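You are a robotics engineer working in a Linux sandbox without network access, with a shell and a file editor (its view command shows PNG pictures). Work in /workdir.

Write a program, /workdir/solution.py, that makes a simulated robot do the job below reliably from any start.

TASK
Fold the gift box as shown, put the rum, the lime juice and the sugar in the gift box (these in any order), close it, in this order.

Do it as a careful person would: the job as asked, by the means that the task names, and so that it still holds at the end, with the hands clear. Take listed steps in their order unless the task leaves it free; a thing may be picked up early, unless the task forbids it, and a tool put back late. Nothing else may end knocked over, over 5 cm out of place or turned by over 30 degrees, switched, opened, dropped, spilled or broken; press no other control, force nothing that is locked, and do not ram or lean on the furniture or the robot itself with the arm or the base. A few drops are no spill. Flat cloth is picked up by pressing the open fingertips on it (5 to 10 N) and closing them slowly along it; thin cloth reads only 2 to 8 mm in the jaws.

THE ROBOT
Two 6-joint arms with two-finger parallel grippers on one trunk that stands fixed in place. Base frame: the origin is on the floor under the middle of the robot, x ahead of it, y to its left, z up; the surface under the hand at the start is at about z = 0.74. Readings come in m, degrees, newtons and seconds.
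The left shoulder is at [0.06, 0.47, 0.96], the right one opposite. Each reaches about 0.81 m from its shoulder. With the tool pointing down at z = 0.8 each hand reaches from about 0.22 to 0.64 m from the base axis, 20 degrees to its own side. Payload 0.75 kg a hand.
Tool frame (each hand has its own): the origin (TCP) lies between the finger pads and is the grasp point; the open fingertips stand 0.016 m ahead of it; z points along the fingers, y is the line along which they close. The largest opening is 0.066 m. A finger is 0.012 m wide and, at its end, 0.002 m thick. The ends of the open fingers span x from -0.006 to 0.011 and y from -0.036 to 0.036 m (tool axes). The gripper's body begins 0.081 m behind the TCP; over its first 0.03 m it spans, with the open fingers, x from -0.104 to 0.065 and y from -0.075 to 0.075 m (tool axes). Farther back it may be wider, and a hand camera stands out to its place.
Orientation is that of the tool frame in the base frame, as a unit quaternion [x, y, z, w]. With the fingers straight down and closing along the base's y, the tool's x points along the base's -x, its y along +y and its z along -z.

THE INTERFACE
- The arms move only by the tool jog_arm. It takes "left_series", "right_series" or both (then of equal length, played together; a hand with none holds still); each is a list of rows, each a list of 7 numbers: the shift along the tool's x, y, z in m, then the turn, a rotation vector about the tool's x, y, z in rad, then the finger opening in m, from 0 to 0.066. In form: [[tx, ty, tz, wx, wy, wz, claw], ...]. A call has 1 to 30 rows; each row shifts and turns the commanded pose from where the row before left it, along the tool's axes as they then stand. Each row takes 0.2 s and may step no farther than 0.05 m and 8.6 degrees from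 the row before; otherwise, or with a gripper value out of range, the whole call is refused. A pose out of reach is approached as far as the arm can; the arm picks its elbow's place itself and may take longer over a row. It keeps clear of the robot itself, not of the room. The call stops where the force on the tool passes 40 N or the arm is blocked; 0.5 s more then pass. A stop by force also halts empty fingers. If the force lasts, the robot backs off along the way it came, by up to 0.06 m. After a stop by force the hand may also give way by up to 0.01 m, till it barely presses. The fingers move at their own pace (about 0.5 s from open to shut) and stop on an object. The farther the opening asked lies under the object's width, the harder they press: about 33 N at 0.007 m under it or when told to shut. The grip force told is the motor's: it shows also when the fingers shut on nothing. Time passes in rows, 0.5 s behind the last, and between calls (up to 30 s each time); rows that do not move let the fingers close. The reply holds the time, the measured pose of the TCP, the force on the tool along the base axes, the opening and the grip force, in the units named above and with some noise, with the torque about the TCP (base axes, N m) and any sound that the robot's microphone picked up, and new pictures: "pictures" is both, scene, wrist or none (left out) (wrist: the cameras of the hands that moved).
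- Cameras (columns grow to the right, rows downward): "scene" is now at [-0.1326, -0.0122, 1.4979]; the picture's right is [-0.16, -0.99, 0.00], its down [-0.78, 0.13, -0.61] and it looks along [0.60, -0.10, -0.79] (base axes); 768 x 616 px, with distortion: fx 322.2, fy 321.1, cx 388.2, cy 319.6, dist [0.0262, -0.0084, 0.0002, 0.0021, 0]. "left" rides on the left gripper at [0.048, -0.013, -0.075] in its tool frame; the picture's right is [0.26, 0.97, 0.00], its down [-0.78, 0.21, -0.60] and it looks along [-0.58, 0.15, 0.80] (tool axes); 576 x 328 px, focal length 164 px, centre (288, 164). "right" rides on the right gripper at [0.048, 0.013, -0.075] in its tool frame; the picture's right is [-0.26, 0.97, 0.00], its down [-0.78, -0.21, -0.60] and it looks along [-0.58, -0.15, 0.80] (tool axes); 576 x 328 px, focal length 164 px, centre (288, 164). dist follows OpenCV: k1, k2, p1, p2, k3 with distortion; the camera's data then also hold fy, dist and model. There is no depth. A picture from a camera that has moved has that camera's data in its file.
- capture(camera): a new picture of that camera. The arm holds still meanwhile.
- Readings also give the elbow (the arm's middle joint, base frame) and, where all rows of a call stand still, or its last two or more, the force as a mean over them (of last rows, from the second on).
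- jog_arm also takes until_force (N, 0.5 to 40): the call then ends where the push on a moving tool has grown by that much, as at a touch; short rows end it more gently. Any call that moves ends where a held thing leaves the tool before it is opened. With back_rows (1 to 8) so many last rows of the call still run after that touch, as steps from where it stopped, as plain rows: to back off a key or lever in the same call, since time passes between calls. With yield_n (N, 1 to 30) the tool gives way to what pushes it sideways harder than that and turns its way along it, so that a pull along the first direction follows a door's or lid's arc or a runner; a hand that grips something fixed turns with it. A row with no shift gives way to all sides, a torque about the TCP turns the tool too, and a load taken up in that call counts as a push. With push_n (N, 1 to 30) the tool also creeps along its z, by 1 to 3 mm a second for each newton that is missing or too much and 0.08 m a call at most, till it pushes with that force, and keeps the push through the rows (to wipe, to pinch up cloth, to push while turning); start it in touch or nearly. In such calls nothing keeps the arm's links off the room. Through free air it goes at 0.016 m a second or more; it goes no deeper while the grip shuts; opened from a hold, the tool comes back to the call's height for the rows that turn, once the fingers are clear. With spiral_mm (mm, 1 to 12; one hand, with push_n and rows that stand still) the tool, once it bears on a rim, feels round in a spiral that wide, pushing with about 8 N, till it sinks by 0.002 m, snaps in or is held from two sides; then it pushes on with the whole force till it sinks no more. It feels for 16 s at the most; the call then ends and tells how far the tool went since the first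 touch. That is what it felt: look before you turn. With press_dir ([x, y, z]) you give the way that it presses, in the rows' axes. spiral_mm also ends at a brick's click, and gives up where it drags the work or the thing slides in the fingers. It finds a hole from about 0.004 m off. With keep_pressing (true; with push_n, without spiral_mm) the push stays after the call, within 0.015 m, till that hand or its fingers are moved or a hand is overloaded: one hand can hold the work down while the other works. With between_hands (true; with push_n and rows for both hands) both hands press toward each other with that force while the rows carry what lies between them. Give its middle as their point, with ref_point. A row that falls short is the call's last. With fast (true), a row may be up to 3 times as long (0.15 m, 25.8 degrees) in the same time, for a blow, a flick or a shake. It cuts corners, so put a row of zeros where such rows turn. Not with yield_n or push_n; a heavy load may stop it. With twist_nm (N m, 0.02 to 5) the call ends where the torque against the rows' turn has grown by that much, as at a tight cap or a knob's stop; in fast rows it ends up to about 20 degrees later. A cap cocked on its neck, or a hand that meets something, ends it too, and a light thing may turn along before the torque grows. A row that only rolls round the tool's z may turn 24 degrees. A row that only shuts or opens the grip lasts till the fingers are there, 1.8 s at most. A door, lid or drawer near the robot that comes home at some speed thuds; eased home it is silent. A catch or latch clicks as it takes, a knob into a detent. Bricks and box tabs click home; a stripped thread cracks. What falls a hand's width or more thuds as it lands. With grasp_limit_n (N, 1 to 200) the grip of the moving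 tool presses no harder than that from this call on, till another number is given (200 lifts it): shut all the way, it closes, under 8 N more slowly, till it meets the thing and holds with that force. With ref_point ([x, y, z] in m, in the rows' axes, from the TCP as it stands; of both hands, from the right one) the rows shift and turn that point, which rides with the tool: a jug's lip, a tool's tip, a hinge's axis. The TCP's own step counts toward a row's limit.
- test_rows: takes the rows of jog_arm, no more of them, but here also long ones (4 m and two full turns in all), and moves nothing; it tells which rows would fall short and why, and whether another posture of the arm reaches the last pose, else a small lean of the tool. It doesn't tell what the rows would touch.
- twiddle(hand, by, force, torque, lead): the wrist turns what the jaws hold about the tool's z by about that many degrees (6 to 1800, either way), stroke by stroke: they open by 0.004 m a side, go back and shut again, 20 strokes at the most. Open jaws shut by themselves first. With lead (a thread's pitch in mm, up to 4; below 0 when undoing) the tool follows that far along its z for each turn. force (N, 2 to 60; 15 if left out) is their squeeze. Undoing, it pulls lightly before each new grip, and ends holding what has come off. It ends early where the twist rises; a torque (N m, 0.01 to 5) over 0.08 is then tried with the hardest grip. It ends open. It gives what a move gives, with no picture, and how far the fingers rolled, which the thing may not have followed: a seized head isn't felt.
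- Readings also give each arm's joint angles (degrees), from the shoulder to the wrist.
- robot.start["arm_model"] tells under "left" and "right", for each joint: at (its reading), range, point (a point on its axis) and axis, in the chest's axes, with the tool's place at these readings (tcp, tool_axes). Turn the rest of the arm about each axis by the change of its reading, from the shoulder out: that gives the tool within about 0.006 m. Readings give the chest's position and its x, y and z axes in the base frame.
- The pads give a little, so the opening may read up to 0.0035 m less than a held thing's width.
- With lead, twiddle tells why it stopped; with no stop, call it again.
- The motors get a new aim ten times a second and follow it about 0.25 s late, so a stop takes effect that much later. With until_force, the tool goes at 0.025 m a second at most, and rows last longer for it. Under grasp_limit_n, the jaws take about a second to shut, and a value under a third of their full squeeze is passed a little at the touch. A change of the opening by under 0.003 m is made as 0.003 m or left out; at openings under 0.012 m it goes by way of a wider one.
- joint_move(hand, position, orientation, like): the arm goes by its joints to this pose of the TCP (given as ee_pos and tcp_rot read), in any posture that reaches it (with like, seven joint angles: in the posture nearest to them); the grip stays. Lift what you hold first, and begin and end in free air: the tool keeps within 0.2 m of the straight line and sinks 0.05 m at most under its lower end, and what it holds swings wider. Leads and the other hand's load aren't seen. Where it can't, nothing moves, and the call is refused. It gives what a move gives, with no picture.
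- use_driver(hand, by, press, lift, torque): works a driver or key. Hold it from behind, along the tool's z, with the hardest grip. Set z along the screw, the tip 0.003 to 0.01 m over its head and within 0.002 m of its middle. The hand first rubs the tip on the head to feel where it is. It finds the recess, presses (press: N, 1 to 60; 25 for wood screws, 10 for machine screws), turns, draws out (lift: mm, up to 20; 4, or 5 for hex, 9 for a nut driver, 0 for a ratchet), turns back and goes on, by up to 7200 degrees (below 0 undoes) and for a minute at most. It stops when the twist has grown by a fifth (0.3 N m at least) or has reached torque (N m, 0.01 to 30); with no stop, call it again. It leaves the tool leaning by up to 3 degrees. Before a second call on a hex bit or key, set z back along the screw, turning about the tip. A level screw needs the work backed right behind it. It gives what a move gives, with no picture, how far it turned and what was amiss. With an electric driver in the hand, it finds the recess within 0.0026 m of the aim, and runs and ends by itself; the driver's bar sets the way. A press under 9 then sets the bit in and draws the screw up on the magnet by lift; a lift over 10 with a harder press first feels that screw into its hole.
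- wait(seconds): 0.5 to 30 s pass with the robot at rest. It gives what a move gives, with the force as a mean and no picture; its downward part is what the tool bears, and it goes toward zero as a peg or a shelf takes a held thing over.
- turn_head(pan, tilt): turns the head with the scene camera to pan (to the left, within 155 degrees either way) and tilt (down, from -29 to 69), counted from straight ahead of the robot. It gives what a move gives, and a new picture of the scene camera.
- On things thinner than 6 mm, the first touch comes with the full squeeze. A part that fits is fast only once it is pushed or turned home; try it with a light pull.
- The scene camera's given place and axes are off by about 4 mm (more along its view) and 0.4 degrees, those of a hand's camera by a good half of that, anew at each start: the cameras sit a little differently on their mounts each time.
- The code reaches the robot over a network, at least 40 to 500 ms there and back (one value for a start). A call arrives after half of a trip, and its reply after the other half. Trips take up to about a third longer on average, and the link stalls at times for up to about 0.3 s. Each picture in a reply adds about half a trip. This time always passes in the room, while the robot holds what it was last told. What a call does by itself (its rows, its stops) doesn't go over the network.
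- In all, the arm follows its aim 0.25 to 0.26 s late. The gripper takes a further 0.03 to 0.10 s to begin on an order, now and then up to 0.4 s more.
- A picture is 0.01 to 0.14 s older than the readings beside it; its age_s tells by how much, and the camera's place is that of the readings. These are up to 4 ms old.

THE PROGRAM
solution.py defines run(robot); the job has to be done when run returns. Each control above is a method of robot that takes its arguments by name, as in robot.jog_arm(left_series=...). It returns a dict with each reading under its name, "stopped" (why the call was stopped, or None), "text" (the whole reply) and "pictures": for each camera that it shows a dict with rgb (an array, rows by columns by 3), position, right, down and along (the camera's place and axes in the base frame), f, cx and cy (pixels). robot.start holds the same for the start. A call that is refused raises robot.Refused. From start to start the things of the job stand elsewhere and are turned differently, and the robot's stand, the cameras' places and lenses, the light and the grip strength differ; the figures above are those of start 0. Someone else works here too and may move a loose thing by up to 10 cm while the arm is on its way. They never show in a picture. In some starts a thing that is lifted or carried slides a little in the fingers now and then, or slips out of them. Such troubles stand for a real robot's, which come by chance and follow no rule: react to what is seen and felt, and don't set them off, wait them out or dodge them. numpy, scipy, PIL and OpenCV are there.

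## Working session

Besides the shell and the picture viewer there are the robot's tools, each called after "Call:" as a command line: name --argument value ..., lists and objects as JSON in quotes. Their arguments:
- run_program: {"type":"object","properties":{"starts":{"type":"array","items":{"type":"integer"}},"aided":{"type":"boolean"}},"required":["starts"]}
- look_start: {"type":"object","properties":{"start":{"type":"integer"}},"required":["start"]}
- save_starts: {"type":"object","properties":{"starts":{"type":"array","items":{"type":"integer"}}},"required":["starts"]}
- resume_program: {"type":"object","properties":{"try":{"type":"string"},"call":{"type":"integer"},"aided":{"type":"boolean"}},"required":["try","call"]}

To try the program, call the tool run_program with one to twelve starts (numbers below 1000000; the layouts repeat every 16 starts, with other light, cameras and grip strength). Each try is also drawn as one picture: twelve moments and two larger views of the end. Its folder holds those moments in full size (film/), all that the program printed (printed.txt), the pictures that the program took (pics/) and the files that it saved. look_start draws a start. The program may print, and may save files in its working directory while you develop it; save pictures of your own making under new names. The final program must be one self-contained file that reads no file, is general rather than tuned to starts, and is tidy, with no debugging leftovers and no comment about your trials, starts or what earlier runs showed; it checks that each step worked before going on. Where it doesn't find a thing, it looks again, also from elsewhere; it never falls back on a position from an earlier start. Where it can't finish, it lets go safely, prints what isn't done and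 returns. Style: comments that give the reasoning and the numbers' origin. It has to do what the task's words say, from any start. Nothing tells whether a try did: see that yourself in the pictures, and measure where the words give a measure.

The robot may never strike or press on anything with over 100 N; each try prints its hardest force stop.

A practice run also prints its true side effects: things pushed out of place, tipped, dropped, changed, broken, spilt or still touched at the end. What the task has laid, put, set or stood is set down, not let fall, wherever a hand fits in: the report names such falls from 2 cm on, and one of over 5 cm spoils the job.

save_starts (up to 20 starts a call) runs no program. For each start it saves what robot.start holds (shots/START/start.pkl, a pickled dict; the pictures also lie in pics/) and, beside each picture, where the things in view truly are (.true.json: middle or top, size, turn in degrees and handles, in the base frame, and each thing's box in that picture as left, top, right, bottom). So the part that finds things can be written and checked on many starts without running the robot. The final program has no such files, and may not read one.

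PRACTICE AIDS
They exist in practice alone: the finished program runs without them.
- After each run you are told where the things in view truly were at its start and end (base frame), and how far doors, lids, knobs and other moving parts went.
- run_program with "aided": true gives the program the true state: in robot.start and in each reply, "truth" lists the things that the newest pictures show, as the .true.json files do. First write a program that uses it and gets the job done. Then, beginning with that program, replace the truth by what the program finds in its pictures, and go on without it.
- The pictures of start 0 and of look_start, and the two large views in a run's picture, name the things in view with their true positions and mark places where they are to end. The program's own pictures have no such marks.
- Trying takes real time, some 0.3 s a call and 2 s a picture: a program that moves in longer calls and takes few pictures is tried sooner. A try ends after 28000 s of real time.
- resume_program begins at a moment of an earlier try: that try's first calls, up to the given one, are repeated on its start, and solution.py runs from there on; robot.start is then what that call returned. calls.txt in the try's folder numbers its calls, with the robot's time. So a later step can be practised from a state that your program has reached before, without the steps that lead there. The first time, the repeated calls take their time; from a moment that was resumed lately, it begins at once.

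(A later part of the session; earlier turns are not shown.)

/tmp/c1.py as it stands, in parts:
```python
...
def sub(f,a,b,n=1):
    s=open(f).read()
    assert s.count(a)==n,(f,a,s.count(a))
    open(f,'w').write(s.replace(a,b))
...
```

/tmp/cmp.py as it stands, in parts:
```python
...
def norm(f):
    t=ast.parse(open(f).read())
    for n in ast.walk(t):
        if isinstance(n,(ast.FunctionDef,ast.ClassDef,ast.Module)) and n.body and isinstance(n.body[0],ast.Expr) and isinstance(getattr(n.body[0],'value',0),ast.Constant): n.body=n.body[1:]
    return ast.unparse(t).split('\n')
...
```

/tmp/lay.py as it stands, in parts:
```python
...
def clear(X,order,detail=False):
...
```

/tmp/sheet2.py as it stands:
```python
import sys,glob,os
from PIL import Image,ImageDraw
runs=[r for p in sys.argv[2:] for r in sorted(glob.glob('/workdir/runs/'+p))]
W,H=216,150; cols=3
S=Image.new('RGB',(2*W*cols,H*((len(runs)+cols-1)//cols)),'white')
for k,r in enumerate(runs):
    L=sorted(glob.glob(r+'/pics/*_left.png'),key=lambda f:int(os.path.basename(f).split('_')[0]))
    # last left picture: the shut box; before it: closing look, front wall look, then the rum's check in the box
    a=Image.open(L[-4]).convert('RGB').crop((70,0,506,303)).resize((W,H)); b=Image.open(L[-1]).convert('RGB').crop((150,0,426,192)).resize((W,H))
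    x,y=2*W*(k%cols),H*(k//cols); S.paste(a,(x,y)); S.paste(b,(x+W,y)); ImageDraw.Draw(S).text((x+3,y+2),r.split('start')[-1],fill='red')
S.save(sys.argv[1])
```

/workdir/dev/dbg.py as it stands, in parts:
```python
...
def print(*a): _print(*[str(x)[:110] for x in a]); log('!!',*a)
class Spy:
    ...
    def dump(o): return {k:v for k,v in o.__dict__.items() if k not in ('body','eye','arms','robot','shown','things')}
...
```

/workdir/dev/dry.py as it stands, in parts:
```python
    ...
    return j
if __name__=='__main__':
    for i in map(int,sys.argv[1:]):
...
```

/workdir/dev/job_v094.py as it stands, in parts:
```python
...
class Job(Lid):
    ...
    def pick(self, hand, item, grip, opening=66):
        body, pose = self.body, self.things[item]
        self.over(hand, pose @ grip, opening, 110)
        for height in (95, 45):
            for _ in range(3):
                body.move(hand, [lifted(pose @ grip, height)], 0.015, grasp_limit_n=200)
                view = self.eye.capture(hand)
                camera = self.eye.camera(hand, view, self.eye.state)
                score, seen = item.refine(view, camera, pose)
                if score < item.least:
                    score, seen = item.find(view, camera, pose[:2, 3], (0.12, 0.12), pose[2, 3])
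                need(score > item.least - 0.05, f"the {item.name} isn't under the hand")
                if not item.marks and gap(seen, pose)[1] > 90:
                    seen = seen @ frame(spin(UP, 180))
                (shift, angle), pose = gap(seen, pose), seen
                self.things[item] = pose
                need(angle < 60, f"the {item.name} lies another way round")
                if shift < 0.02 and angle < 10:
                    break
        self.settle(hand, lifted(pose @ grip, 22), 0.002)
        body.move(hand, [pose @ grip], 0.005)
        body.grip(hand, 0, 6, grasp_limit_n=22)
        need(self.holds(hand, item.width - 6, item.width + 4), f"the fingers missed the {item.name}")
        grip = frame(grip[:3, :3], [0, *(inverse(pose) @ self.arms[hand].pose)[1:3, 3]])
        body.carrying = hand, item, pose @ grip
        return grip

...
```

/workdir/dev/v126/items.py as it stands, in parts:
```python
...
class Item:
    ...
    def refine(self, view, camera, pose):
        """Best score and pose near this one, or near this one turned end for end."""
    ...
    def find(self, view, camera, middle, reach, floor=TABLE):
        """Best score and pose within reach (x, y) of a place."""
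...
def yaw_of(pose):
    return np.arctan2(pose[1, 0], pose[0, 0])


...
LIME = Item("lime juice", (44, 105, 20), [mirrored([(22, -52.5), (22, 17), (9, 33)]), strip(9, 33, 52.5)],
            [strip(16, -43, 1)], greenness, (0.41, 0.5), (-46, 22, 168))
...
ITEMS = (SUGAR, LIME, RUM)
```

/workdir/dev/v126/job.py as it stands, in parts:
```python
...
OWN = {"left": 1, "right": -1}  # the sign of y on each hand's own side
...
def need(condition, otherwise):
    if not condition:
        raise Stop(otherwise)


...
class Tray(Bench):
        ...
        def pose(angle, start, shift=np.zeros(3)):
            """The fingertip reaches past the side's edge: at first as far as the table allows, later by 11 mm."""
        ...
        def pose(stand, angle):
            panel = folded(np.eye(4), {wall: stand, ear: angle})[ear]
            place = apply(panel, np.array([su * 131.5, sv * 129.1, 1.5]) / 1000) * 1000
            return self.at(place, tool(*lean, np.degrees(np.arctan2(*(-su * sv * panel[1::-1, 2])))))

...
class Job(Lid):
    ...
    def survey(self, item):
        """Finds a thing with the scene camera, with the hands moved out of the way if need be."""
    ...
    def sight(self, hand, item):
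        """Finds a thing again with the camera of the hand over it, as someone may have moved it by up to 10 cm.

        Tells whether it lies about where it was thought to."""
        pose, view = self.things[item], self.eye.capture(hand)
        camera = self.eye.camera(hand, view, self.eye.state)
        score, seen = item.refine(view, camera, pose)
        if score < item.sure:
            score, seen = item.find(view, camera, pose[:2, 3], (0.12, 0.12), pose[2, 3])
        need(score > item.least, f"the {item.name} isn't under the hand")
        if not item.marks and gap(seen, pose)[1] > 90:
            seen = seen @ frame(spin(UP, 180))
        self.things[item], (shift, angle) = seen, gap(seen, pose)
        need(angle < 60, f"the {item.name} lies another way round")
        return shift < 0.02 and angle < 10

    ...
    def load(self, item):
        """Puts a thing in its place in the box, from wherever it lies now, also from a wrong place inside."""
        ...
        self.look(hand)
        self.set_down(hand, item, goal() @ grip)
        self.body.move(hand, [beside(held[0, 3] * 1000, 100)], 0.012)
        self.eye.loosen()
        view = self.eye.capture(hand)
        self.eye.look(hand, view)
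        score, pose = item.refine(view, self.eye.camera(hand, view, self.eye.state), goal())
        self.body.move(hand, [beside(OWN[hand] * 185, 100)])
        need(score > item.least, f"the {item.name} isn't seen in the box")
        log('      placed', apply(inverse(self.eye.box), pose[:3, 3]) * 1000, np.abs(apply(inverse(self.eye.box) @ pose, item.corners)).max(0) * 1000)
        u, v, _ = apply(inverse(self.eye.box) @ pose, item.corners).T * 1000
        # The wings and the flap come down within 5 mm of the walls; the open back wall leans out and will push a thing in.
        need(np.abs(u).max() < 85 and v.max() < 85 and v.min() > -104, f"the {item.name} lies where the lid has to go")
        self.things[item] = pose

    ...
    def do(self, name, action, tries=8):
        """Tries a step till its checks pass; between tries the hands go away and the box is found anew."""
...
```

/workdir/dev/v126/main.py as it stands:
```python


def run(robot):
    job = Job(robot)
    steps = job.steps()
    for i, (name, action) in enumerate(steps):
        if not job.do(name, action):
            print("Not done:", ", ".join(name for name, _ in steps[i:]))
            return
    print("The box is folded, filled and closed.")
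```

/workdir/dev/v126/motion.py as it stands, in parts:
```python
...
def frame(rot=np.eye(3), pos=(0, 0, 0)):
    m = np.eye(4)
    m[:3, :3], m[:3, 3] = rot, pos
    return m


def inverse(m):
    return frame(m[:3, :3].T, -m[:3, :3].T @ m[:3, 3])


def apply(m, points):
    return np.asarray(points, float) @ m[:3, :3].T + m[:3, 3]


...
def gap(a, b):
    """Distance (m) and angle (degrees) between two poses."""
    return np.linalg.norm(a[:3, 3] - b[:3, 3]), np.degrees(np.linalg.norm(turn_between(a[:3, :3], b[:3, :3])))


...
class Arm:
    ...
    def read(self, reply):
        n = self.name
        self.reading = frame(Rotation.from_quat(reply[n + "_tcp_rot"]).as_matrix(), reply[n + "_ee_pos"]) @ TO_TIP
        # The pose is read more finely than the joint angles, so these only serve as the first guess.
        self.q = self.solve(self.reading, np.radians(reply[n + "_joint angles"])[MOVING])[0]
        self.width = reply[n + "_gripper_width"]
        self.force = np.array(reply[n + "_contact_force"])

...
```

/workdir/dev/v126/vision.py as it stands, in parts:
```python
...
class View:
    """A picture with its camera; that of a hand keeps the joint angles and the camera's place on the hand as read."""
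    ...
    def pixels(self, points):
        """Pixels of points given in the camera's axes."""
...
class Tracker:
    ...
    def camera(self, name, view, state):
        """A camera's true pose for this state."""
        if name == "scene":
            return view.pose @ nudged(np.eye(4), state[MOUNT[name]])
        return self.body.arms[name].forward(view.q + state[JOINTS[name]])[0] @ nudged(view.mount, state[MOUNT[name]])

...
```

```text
truly, at the end (base frame, m): gift box wall top middle [0.363, 0.165, 0.795], turned to 81.8 degrees (shut 90.0, open 0.0); gift box front wall middle [0.363, 0.168, 0.768], turned to 89.5 degrees (shut 90.0, open 0.0); gift box inner wall middle [0.363, 0.161, 0.769], turned to 97.3 degrees (shut 90.0, open 0.0); gift box lid middle [0.364, 0.065, 0.792], turned to 92.9 degrees (shut 90.0, open 0.0); gift box right side middle [0.273, 0.07, 0.768], turned to 91.2 degrees (shut 90.0, open 0.0); gift box left side middle [0.456, 0.073, 0.768], turned to 89.8 degrees (shut 90.0, open 0.0)
truly, parts that move: gift box right front ear turns from 90 (shut) to 0 (open) degrees: -0 at the start, -78.4 to 162.9 on the way, 89.6 at the end; gift box right side turns from 90 (shut) to 0 (open) degrees: 0 at the start, 0 to 161.1 on the way, 91.2 at the end; gift box front wall turns from 90 (shut) to 0 (open) degrees: -0 at the start, -0.1 to 90.5 on the way, 89.5 at the end; gift box wall top turns from 90 (shut) to 0 (open) degrees: -0 at the start, -0 to 97.3 on the way, 81.8 at the end; gift box inner wall turns from 90 (shut) to 0 (open) degrees: -0 at the start, -0 to 110.5 on the way, 97.3 at the end; gift box left front ear turns from 90 (shut) to 0 (open) degrees: -0 at the start, -77.7 to 165.3 on the way, 89.9 at the end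; gift box right back ear turns from 90 (shut) to 0 (open) degrees: 0 at the start, -78.4 to 172 on the way, 98.8 at the end; gift box left side turns from 90 (shut) to 0 (open) degrees: 0 at the start, -0.1 to 160.9 on the way, 89.8 at the end
The box is folded, filled and closed.

start 345: the program ran to its end; ended at 1464 s after 658 calls; force stops 0; side effects: none; picture: runs/126_start345/film.png
truly, at the start (base frame, m): gift box middle [0.406, 0.096, 0.741], turned 180.0 degrees; rum middle [0.667, 0.404, 0.751], turned 123.0 degrees; gift box inside top [0.405, 0.094, 0.743], turned 180.0 degrees; lime juice middle [0.609, -0.444, 0.75], turned 69.0 degrees; sugar middle [0.325, -0.393, 0.751], turned -136.0 degrees; gift box lid middle [0.404, -0.145, 0.741], turned to 0.0 degrees (shut 90.0, open 0.0); gift box right lid wing middle [0.296, -0.148, 0.741], turned to 0.0 degrees (shut 90.0, open 0.0); gift box lid flap middle [0.403, -0.259, 0.741], turned to 0.0 degrees (shut 90.0, open 0.0); gift box back wall middle [0.405, -0.027, 0.741], turned to -0.0 degrees (shut 90.0, open 0.0); gift box left lid wing middle [0.511, -0.15, 0.741], turned to 0.0 degrees (shut 90.0, open 0.0); gift box front wall middle [0.406, 0.219, 0.741], turned to -0.0 degrees (shut 90.0, open 0.0); gift box wall top middle [0.407, 0.249, 0.741], turned to -0.0 degrees (shut 90.0, open 0.0); gift box right front ear middle [0.288, 0.219, 0.741], turned to -0.0 degrees (shut 90.0, open 0.0); gift box right back ear middle [0.287, -0.026, 0.741], turned to 0.0 degrees (shut 90.0, open 0.0); gift box inner wall middle [0.407, 0.278, 0.741], turned to -0.0 degrees (shut 90.0, open 0.0); gift box right side middle [0.287, 0.097, 0.741], turned to 0.0 degrees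 (shut 90.0, open 0.0)
truly, at the end (base frame, m): gift box wall top middle [0.365, 0.166, 0.795], turned to 83.4 degrees (shut 90.0, open 0.0); gift box front wall middle [0.365, 0.17, 0.768], turned to 89.5 degrees (shut 90.0, open 0.0); gift box inner wall middle [0.365, 0.163, 0.769], turned to 95.7 degrees (shut 90.0, open 0.0); gift box lid middle [0.366, 0.067, 0.792], turned to 92.9 degrees (shut 90.0, open 0.0); gift box right side middle [0.275, 0.072, 0.768], turned to 91.2 degrees (shut 90.0, open 0.0); gift box left side middle [0.457, 0.074, 0.768], turned to 89.8 degrees (shut 90.0, open 0.0)
truly, parts that move: gift box lid turns from 90 (shut) to 0 (open) degrees: 0 at the start, -2.9 to 92.9 on the way, 92.9 at the end; gift box right lid wing turns from 90 (shut) to 0 (open) degrees: 0 at the start, -0.2 to 164.4 on the way, 95.1 at the end; gift box lid flap turns from 90 (shut) to 0 (open) degrees: 0 at the start, -12.5 to 142.5 on the way, 87.1 at the end; gift box back wall turns from 90 (shut) to 0 (open) degrees: -0 at the start, -3.1 to 91.2 on the way, 88.6 at the end; gift box left lid wing turns from 90 (shut) to 0 (open) degrees: 0 at the start, -0.1 to 163.2 on the way, 93.7 at the end; gift box front wall turns from 90 (shut) to 0 (open) degrees: -0 at the start, -0.1 to 90.5 on the way, 89.5 at the end; gift box wall top turns from 90 (shut) to 0 (open) degrees: -0 at the start, -0 to 97.6 on the way, 83.4 at the end; gift box right front ear turns from 90 (shut) to 0 (open) degrees: -0 at the start, -78.4 to 163.6 on the way, 89.6 at the end
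The box is folded, filled and closed.
```

```bash
cd /workdir && python3 /tmp/sheet2.py /tmp/out.png '126_*'; python3 - <<'EOF'
import glob,os
from PIL import Image,ImageDraw
d='runs/126_start337'
pics=sorted(glob.glob(d+'/pics/*.png'),key=lambda f:int(f.split('/')[-1].split('_')[0]))
calls=[int(l.split()[0]) for l in open(d+'/calls.txt') if 'capture' in l or 'turn_head' in l]; n=min(len(pics),len(calls)); F=dict(zip(calls[-n:],pics[-n:]))
print([(c,F[c].split('/')[-1][:-4]) for c in sorted(F)[-46:]])
EOF
```

```text
[(489, '538_right'), (509, '559_scene'), (511, '561_left'), (516, '566_right'), (527, '578_scene'), (534, '585_scene'), (535, '586_scene'), (538, '589_right'), (540, '591_right'), (549, '600_right'), (556, '607_right'), (561, '612_scene'), (564, '615_right'), (566, '617_right'), (576, '627_scene'), (577, '628_scene'), (578, '629_scene'), (581, '632_right'), (583, '634_right'), (593, '644_scene'), (594, '645_scene'), (595, '646_scene'), (598, '649_right'), (600, '651_right'), (610, '661_scene'), (611, '662_scene'), (612, '663_scene'), (615, '666_right'), (617, '668_right'), (627, '678_scene'), (628, '679_scene'), (629, '680_scene'), (632, '683_right'), (634, '685_right'), (644, '695_right'), (651, '702_right'), (656, '707_scene'), (659, '710_left'), (661, '712_left'), (669, '720_left'), (680, '731_left'), (684, '735_left'), (692, '744_left'), (695, '747_right'), (716, '768_scene'), (718, '770_left')]
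```

View /tmp/out.png

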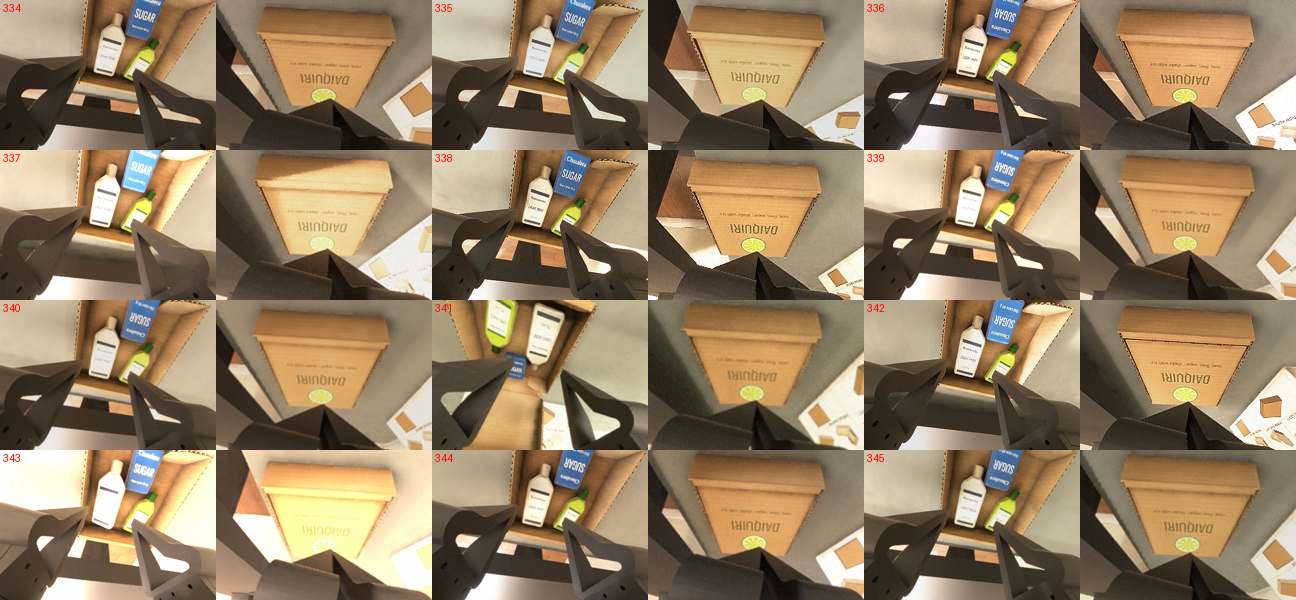

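```bash
cd /workdir && python3 - <<'EOF'
from PIL import Image,ImageDraw
d='runs/126_start337/pics/'
S=Image.new('RGB',(1152,656),'white')
for k,c in enumerate(['612_scene','615_right','617_right','685_right']):
    im=Image.open(d+c+'.png').convert('RGB')
    if 'scene' in c: im=im.crop((330,170,690,375))
    S.paste(im.resize((576,328)),(576*(k%2),328*(k//2))); ImageDraw.Draw(S).text((576*(k%2)+3,328*(k//2)+2),str(c),fill='red')
S.save('/tmp/o1.png')
EOF
```

```text
(no output)
```

View /tmp/o1.png

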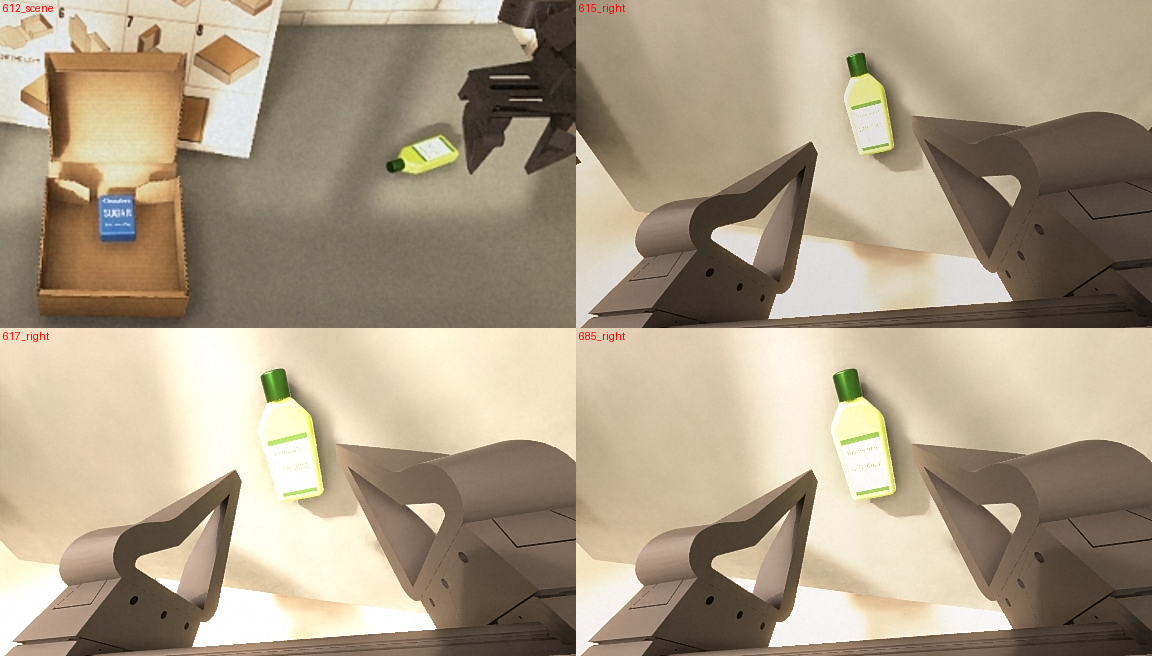

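```bash
cd /workdir && nproc && cat > /tmp/b1.py <<'EOF'
import os; os.environ['OMP_NUM_THREADS']='1'; os.environ['OPENBLAS_NUM_THREADS']='1'
exec(open('/workdir/dev/replay.py').read())
cv2.setNumThreads(1)
from multiprocessing import Pool
class A: pass
def view_of(f,gain=1):
    p=geo.load(f); hand='left' if 'left' in f else 'right'
    if gain!=1: p['rgb']=np.clip(np.asarray(p['rgb'],float)*gain,0,255)
    v=View(p); s=OWN[hand]
    u,_,vt=np.linalg.svd(np.array([[.26*s,.97,0],[-.78,.21*s,-.6],[-.58,.15*s,.8]]).T)
    a=A(); a.reading=v.pose@inverse(frame(u@vt,[.048,-.013*s,-.091])); a.width=0.066; a.q=np.zeros(6)
    return View(p,a),a.reading
def work(d):
    out=[]
    pics=sorted(glob.glob(d+'/pics/*.png'),key=lambda f:int(f.split('/')[-1].split('_')[0]))
    for f in pics:
        if 'scene' in f: continue
        v,tip=view_of(f)
        if abs(tip[1,3])<0.2 or tip[2,3]>0.87 or tip[2,2]>-0.75 or tip[2,3]<0.775: continue
        best=max(((*it.find(v,v.pose,tip[:2,3],(0.03,0.03)),i) for i,it in enumerate(ITEMS)),key=lambda x:x[0]-0.0*x[2])
        if best[0]>0.2: out.append((f,best[2],best[0],best[1],float(np.median(v.rgb[:150].min(2)))))
    return out
if __name__=='__main__':
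    runs=[d for p in('118','120','123','126') for d in sorted(glob.glob('/workdir/runs/%s_*'%p))]
    with Pool(os.cpu_count()) as P: R=sum(P.map(work,runs),[])
    pickle.dump(R,open('/tmp/picks.pkl','wb'))
    for i,it in enumerate(ITEMS):
        S=sorted((r[2],r[0].split('start')[1].replace('/pics',''),r[4]) for r in R if r[1]==i)
        _print(it.name,len(S),np.percentile([s[0] for s in S],[5,25,50,75])*100,[('%.2f'%a,b,int(c)) for a,b,c in S[:9]])
EOF
time python3 /tmp/b1.py
```

```text
2
Still running in the background as job /tmp/bash_jobs.1000/10b2959d67a7 (pid 19905).
```

```bash
cd /workdir; J=/tmp/bash_jobs.1000/10b2959d67a7; cat $J/rc $J/stdout $J/stderr 2>&1 | cut -c1-700; ps aux | grep b1.py | head -4; md5sum solution.py dev/final_v126.py
```

```text
0
2
sugar 144 [60.3 77.8 81.6 84.8] [('0.37', '325/538_right.png', 148), ('0.42', '330/637_right.png', 157), ('0.43', '317/306_left.png', 140), ('0.44', '325/061_right.png', 171), ('0.47', '326/333_left.png', 95), ('0.55', '325/063_right.png', 191), ('0.59', '337/059_right.png', 149), ('0.60', '333/640_left.png', 172), ('0.64', '325/058_right.png', 194)]
lime juice 142 [65.3 77.  79.8 82. ] [('0.52', '318/083_right.png', 117), ('0.53', '337/649_right.png', 168), ('0.55', '337/085_right.png', 172), ('0.56', '337/666_right.png', 156), ('0.56', '337/632_right.png', 163), ('0.56', '337/615_right.png', 142), ('0.57', '337/683_right.png', 150), ('0.65', '342/083_right.png', 174), ('0.67', '322/080_right.png', 182)]
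rum 320 [26.7 32.  39.2 78.2] [('0.22', '344/530_right.png', 88), ('0.22', '314/301_left.png', 86), ('0.22', '345/523_right.png', 108), ('0.23', '336/031_right.png', 135), ('0.23', '327/547_right.png', 125), ('0.24', '328/597_right.png', 95), ('0.24', '318/525_right.png', 84), ('0.25', '315/498_right.png', 119), ('0.25', '337/330_left.png', 138)]

real	16m31.074s
user	29m42.614s
sys	0m5.885s
agent    19936  0.0  0.0   4320  2592 ?        S    17:31   0:00 grep b1.py
4879e0094e88b3d23c3b9df10ff7b779  solution.py
4879e0094e88b3d23c3b9df10ff7b779  dev/final_v126.py
```

```bash
cd /workdir && cat > /tmp/b2.py <<'EOF'
src=open('/tmp/b1.py').read().split("def work")[0]; exec(src)
R=pickle.load(open('/tmp/picks.pkl','rb'))
for c in (615,617,634,651,668,685):
    f='/workdir/runs/126_start337/pics/%d_right.png'%c
    v,tip=view_of(f); s,p=LIME.find(v,v.pose,tip[:2,3],(0.03,0.03))
    _print(c,'%.2f'%s,p[:2,3]*1000,'%.1f'%np.degrees(yaw_of(p)))
from PIL import Image,ImageDraw
S=Image.new('RGB',(1296,2*246),'white')
rum=sorted((r[2],r[0]) for r in R if r[1]==2 and r[2]>0.45 and 'left' in r[0])
_print([('%.2f'%a,b.split('start')[1]) for a,b in rum[:8]])
fs=[r[0] for r in sorted((r for r in R if r[1]==0),key=lambda r:r[2])[:6] if 'right' in r[0]][:4]+[b for a,b in rum[:2]]
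for k,f in enumerate(fs):
    S.paste(Image.open(f).convert('RGB').resize((432,246)),(432*(k%3),246*(k//3))); ImageDraw.Draw(S).text((432*(k%3)+3,246*(k//3)+2),f.split('start')[1],fill='red')
S.save('/tmp/o1.png')
EOF
python3 /tmp/b2.py
```

```text
615 0.56 [ 528.4 -479.6] 23.0
617 0.29 [ 511.2 -462.8] -63.5
634 0.30 [ 511.4 -462.5] -63.5
651 0.31 [ 512.1 -462.7] -60.0
668 0.30 [ 513.5 -461.6] -55.5
685 0.36 [ 528.3 -478.4] 23.5
[('0.46', '342/pics/337_left.png'), ('0.46', '314/pics/280_left.png'), ('0.47', '317/pics/296_left.png'), ('0.48', '337/pics/319_left.png'), ('0.49', '317/pics/384_left.png'), ('0.50', '326/pics/104_left.png'), ('0.50', '333/pics/384_left.png'), ('0.50', '326/pics/676_left.png')]
```

View /tmp/o1.png

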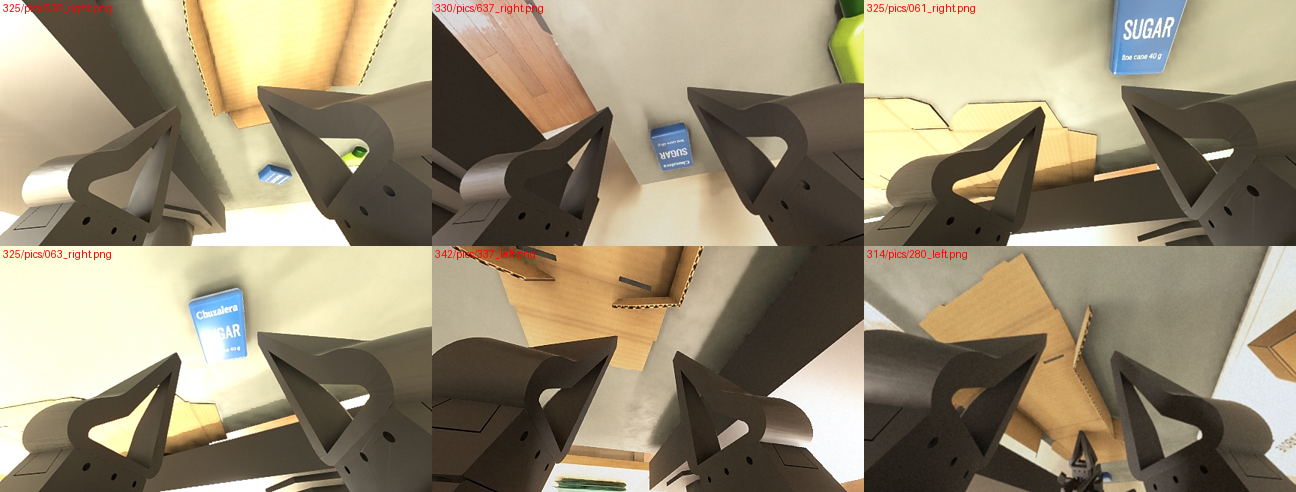

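```bash
cd /workdir && cat > /tmp/b3.py <<'EOF'
src=open('/tmp/b1.py').read().split("def work")[0]; exec(src)
R=pickle.load(open('/tmp/picks.pkl','rb'))
green = lambda c: (2 * c[..., 1] - c[..., 0] - c[..., 2]) / c.sum(-1)
def g_new(rgb,usual): return np.clip((green(rgb)-green(usual)-0.04)/np.interp(rgb[...,1],[235,255],[0.2,0.05]),0,1)
def g_08(rgb,usual): return np.clip((green(rgb)-green(usual)-0.04)/0.08,0,1)
def w_new(rgb,usual): return np.clip(np.log(rgb.min(-1)/usual.min())/np.clip(np.log(259/usual.min()),0.1,0.4),-2,2)
VAR={1:[('old',greenness),('sat',g_new),('/.08',g_08)],2:[('old',whiteness),('room',w_new)],0:[('old',blueness)]}
def work(job):
    i,f,ref,gain=job; it=ITEMS[i]; v,tip=view_of(f,gain); out=[]
    for name,feat in VAR[i]:
        it.feature=feat; s,p=it.refine(v,v.pose,frame(pos=[0.004,-0.003,0])@ref)
        d,a=gap(p,ref); a=min(a,180-a) if i==0 else a
        out.append((s,d*1000,a))
    return out
rng=np.random.default_rng(0)
with Pool(2) as P:
  for i in (1,2,0):
    T=[r for r in R if r[1]==i and r[2]>0.65]; T=[T[k] for k in rng.choice(len(T),12,replace=False)]
    sets=[(g,[(i,r[0],r[3],g) for r in T]) for g in (1,1.35,1.7)]
    if i==1:
        ref=[r[3] for r in R if '337/pics/615' in r[0]][0]
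        sets.append(('337',[(1,'/workdir/runs/126_start337/pics/%d_right.png'%c,ref,1) for c in (617,634,651,668,685)]))
    for g,jobs in sets:
        o=np.array(P.map(work,jobs))
        for k,(name,_) in enumerate(VAR[i]):
            _print(ITEMS[i].name,g,name.ljust(5),'scores',np.sort(o[:,k,0]*100).round().astype(int)[[0,1,2,len(o)//2]],'off>3mm/5deg:',int(((o[:,k,1]>3)|(o[:,k,2]>5)).sum()),'of',len(o),flush=True)
EOF
time timeout 560 python3 /tmp/b3.py
```

```text
lime juice 1 old   scores [69 74 77 80] off>3mm/5deg: 0 of 12
lime juice 1 sat   scores [75 76 80 84] off>3mm/5deg: 0 of 12
lime juice 1 /.08  scores [78 81 84 88] off>3mm/5deg: 0 of 12
lime juice 1.35 old   scores [60 61 65 73] off>3mm/5deg: 0 of 12
lime juice 1.35 sat   scores [72 73 77 81] off>3mm/5deg: 0 of 12
lime juice 1.35 /.08  scores [71 73 75 81] off>3mm/5deg: 0 of 12
lime juice 1.7 old   scores [40 56 56 66] off>3mm/5deg: 0 of 12
lime juice 1.7 sat   scores [56 69 72 77] off>3mm/5deg: 1 of 12
lime juice 1.7 /.08  scores [54 67 70 76] off>3mm/5deg: 1 of 12
lime juice 337 old   scores [30 34 34 34] off>3mm/5deg: 0 of 5
lime juice 337 sat   scores [37 37 39 39] off>3mm/5deg: 0 of 5
lime juice 337 /.08  scores [37 44 45 45] off>3mm/5deg: 0 of 5
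rum 1 old   scores [72 79 80 84] off>3mm/5deg: 0 of 12
rum 1 room  scores [73 80 82 85] off>3mm/5deg: 0 of 12
rum 1.35 old   scores [55 59 62 76] off>3mm/5deg: 0 of 12
rum 1.35 room  scores [64 69 69 83] off>3mm/5deg: 0 of 12
rum 1.7 old   scores [16 27 30 53] off>3mm/5deg: 5 of 12
rum 1.7 room  scores [34 40 46 64] off>3mm/5deg: 4 of 12
sugar 1 old   scores [69 75 77 81] off>3mm/5deg: 0 of 12
sugar 1.35 old   scores [46 55 61 77] off>3mm/5deg: 0 of 12
sugar 1.7 old   scores [24 36 42 57] off>3mm/5deg: 2 of 12
real	0m40.095s
user	1m17.663s
sys	0m0.297s
```

```bash
cd /workdir && python3 - <<'EOF'
import cv2,numpy as np
im=cv2.GaussianBlur(cv2.imread('runs/126_start337/pics/617_right.png'),(0,0),1.5)[...,::-1].astype(float)
g=lambda c:(2*c[1]-c[0]-c[2])/c.sum()
for n,(x,y) in dict(body=(287,92),body2=(275,85),cap=(275,55),label=(293,132),tabL=(235,100),tabL2=(200,120),tabR=(340,80),shadow=(335,175),far=(100,60)).items(): print(n,im[y,x],'%.3f'%g(im[y,x]))
EOF
cat > /tmp/b4.py <<'EOF'
s=open('/tmp/b3.py').read()
s=s.replace("VAR={1:[('old',greenness),('sat',g_new),('/.08',g_08)]","""G=lambda a,b:(lambda rgb,usual:np.clip((green(rgb)-green(usual)-a)/b,0,1))
VAR={1:[('.04/.08',G(.04,.08)),('.025/.08',G(.025,.08)),('.025/.05',G(.025,.05)),('.015/.06',G(.015,.06))]""").replace("for i in (1,2,0)","for i in (1,)")
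exec(s)
EOF
timeout 500 python3 /tmp/b4.py
```

```text
body [255. 254. 215.] 0.052
body2 [255. 255. 217.] 0.052
cap [ 88. 143.  47.] 0.543
label [254. 255. 254.] 0.003
tabL [255. 255. 240.] 0.020
tabL2 [255. 254. 229.] 0.033
tabR [244. 226. 197.] 0.016
shadow [209. 189. 155.] 0.025
far [238. 217. 188.] 0.012
lime juice 1 .04/.08 scores [78 81 84 88] off>3mm/5deg: 0 of 12
lime juice 1 .025/.08 scores [81 83 86 90] off>3mm/5deg: 0 of 12
lime juice 1 .025/.05 scores [83 85 86 90] off>3mm/5deg: 0 of 12
lime juice 1 .015/.06 scores [84 86 87 90] off>3mm/5deg: 0 of 12
lime juice 1.35 .04/.08 scores [71 73 75 81] off>3mm/5deg: 0 of 12
lime juice 1.35 .025/.08 scores [73 76 80 84] off>3mm/5deg: 0 of 12
lime juice 1.35 .025/.05 scores [74 77 82 85] off>3mm/5deg: 0 of 12
lime juice 1.35 .015/.06 scores [73 79 82 87] off>3mm/5deg: 0 of 12
lime juice 1.7 .04/.08 scores [54 67 70 76] off>3mm/5deg: 1 of 12
lime juice 1.7 .025/.08 scores [60 72 73 78] off>3mm/5deg: 1 of 12
lime juice 1.7 .025/.05 scores [63 71 71 80] off>3mm/5deg: 1 of 12
lime juice 1.7 .015/.06 scores [65 70 71 79] off>3mm/5deg: 1 of 12
lime juice 337 .04/.08 scores [37 44 45 45] off>3mm/5deg: 0 of 5
lime juice 337 .025/.08 scores [42 53 54 54] off>3mm/5deg: 0 of 5
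lime juice 337 .025/.05 scores [45 59 60 60] off>3mm/5deg: 0 of 5
lime juice 337 .015/.06 scores [49 62 63 63] off>3mm/5deg: 0 of 5
```

```bash
cd /workdir && cat > /tmp/b5.py <<'EOF'
src=open('/tmp/b1.py').read().split("def work")[0]; exec(src)
green = lambda c: (2 * c[..., 1] - c[..., 0] - c[..., 2]) / c.sum(-1)
G=lambda a,b:(lambda rgb,usual:np.clip((green(rgb)-green(usual)-a)/b,0,1))
V=[G(.05,.2),G(.03,.07),G(.025,.06)]
def work(f):
    v=View(geo.load(f)); out=[]
    for feat in V:
        LIME.feature=feat
        t,p=LIME.find(v,v.pose,(0.515,-0.33),(0.305,0.33))
        w=View(geo.load(f))
        # paint the bottle over, so that only false matches are left
        px=w.pixels(apply(inverse(w.pose),p[:3,3])).astype(int); m=np.zeros(w.rgb.shape[:2],np.uint8); cv2.circle(m,tuple(px),30,1,-1)
        w.clear[m>0]=0
        out.append((t,max(LIME.find(w,w.pose,(0.515,s*0.33),(0.305,0.33))[0] for s in (1,-1)),*p[:2,3]*1000))
    return out
fs=[]
for n,d in enumerate(sorted(glob.glob('/workdir/runs/123_*'))+sorted(glob.glob('/workdir/runs/126_*'))):
    S=sorted(glob.glob(d+'/pics/*scene.png'),key=lambda f:int(f.split('/')[-1].split('_')[0]))
    fs.append(S[4] if n%2 else S[-4])
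with Pool(2) as P: o=np.array(P.map(work,fs))
for k in range(len(V)):
    _print('true',np.sort(o[:,k,0]*100).round().astype(int)[[0,1,2,3,12]],'false',np.sort(o[:,k,1]*100).round().astype(int)[[12,-3,-2,-1]],'moved',np.sort(np.linalg.norm(o[:,k,2:]-o[:,0,2:],axis=1))[-3:])
EOF
time timeout 570 python3 /tmp/b5.py
```

```text
true [78 78 79 80 83] false [ 0  0  7 11] moved [0. 0. 0.]
true [85 85 86 86 90] false [ 0 17 30 49] moved [2.2 2.2 2.2]
true [84 85 85 85 89] false [ 1 38 42 52] moved [2.2 3.2 3.2]
real	1m51.677s
user	3m38.093s
sys	0m0.429s
```

```bash
cd /workdir && cat > /tmp/feat.txt <<'EOF'
def S(a,b,lo):
    def f(rgb,usual):
        k=np.clip((rgb[...,1]-lo)/(255-lo),0,1)
        return np.clip((green(rgb)-green(usual)-(0.05+(a-0.05)*k))/(0.2+(b-0.2)*k),0,1)
    return f
def Q(a,b,c):
    def f(rgb,usual):
        k=np.interp(rgb[...,1],[235,255],[1,c])
        return np.clip(((green(rgb)-green(usual))*k-a)/b,0,1)
    return f
EOF
python3 - <<'EOF'
s=open('/tmp/b3.py').read(); ft=open('/tmp/feat.txt').read()
s=s.replace("VAR={1:[('old',greenness),('sat',g_new),('/.08',g_08)]",ft+"VAR={1:[('S.02/.05',S(.02,.05,235)),('Q.05/.2x3',Q(.05,.2,3)),('Q.05/.12x3',Q(.05,.12,3)),('Q.05/.12x2.5',Q(.05,.12,2.5))]").replace("for i in (1,2,0)","for i in (1,)")
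open('/tmp/b4.py','w').write(s)
s=open('/tmp/b5.py').read().replace("V=[G(.05,.2),G(.03,.07),G(.025,.06)]",ft+"V=[G(.05,.2),Q(.05,.12,3)]")
open('/tmp/b6.py','w').write(s)
EOF
timeout 200 python3 /tmp/b4.py; timeout 300 python3 /tmp/b6.py
```

```text
lime juice 1 S.02/.05 scores [74 78 79 83] off>3mm/5deg: 0 of 12
lime juice 1 Q.05/.2x3 scores [74 78 79 84] off>3mm/5deg: 0 of 12
lime juice 1 Q.05/.12x3 scores [78 81 82 87] off>3mm/5deg: 0 of 12
lime juice 1 Q.05/.12x2.5 scores [78 80 82 87] off>3mm/5deg: 0 of 12
lime juice 1.35 S.02/.05 scores [74 76 78 82] off>3mm/5deg: 0 of 12
lime juice 1.35 Q.05/.2x3 scores [74 76 78 82] off>3mm/5deg: 0 of 12
lime juice 1.35 Q.05/.12x3 scores [73 77 78 84] off>3mm/5deg: 0 of 12
lime juice 1.35 Q.05/.12x2.5 scores [74 77 79 83] off>3mm/5deg: 0 of 12
lime juice 1.7 S.02/.05 scores [61 71 74 77] off>3mm/5deg: 1 of 12
lime juice 1.7 Q.05/.2x3 scores [61 73 73 77] off>3mm/5deg: 1 of 12
lime juice 1.7 Q.05/.12x3 scores [62 69 72 77] off>3mm/5deg: 1 of 12
lime juice 1.7 Q.05/.12x2.5 scores [62 71 74 78] off>3mm/5deg: 1 of 12
lime juice 337 S.02/.05 scores [34 37 43 43] off>3mm/5deg: 0 of 5
lime juice 337 Q.05/.2x3 scores [34 40 43 43] off>3mm/5deg: 0 of 5
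lime juice 337 Q.05/.12x3 scores [38 45 47 47] off>3mm/5deg: 0 of 5
lime juice 337 Q.05/.12x2.5 scores [38 44 44 44] off>3mm/5deg: 0 of 5
true [78 78 79 80 83] false [ 0  0  7 11] moved [0. 0. 0.]
true [70 84 85 85 88] false [ 0 18 25 47] moved [1.4 2.2 2.2]
```

```bash
cd /workdir && cat > /tmp/e3.py <<'EOF'
exec(open('/tmp/c1.py').read())
sub(J,'''        need(score > item.least, f"the {item.name} isn't under the hand")
''','''        if score < item.least:
            # Sunlight can bleach a thing for this camera. Once the scene camera has found it here again, that has to do.
            need(self.attempt, f"the {item.name} isn't under the hand")
            return True
''')
sub(J,'''        need(score > item.least, f"the {item.name} isn't seen in the box")
''','''        # If the hand's camera doesn't show the thing in its place, the scene camera tells where it is.
        if score < item.least:
            self.survey(item)
            pose = self.things[item]
''')
sub(J,'''f"the {item.name} lies where the lid has to go")''','''f"the {item.name} isn't clear inside the box")''')
EOF
python3 /tmp/e3.py; sh dev/final.sh 2>/dev/null; awk 'length>125' solution.py; diff dev/final_v126.py solution.py; mkdir -p dev/v127 && cp dev/motion.py dev/vision.py dev/items.py dev/job.py dev/main.py dev/v127/; cp solution.py dev/final_v127.py; md5sum solution.py
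```

```text
  1946  13603 104832 solution.py
1685c1685,1688
<         need(score > item.least, f"the {item.name} isn't under the hand")
---
>         if score < item.least:
>             # Sunlight can bleach a thing for this camera. Once the scene camera has found it here again, that has to do.
>             need(self.attempt, f"the {item.name} isn't under the hand")
>             return True
1883c1886,1889
<         need(score > item.least, f"the {item.name} isn't seen in the box")
---
>         # If the hand's camera doesn't show the thing in its place, the scene camera tells where it is.
>         if score < item.least:
>             self.survey(item)
>             pose = self.things[item]
1886c1892
<         need(np.abs(u).max() < 85 and v.max() < 85 and v.min() > -104, f"the {item.name} lies where the lid has to go")
---
>         need(np.abs(u).max() < 85 and v.max() < 85 and v.min() > -104, f"the {item.name} isn't clear inside the box")
7885cf21d02003e462bbe69377af4391  solution.py
```

```bash
cd /workdir && md5sum solution.py dev/final_v127.py dev/final_v126.py && wc solution.py && awk 'length>125' solution.py | head && python3 -c "import ast;ast.parse(open('solution.py').read());print('ok')" && diff dev/final_v126.py solution.py
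```

```text
7885cf21d02003e462bbe69377af4391  solution.py
7885cf21d02003e462bbe69377af4391  dev/final_v127.py
4879e0094e88b3d23c3b9df10ff7b779  dev/final_v126.py
  1946  13603 104832 solution.py
ok
1685c1685,1688
<         need(score > item.least, f"the {item.name} isn't under the hand")
---
>         if score < item.least:
>             # Sunlight can bleach a thing for this camera. Once the scene camera has found it here again, that has to do.
>             need(self.attempt, f"the {item.name} isn't under the hand")
>             return True
1883c1886,1889
<         need(score > item.least, f"the {item.name} isn't seen in the box")
---
>         # If the hand's camera doesn't show the thing in its place, the scene camera tells where it is.
>         if score < item.least:
>             self.survey(item)
>             pose = self.things[item]
1886c1892
<         need(np.abs(u).max() < 85 and v.max() < 85 and v.min() > -104, f"the {item.name} lies where the lid has to go")
---
>         need(np.abs(u).max() < 85 and v.max() < 85 and v.min() > -104, f"the {item.name} isn't clear inside the box")
```

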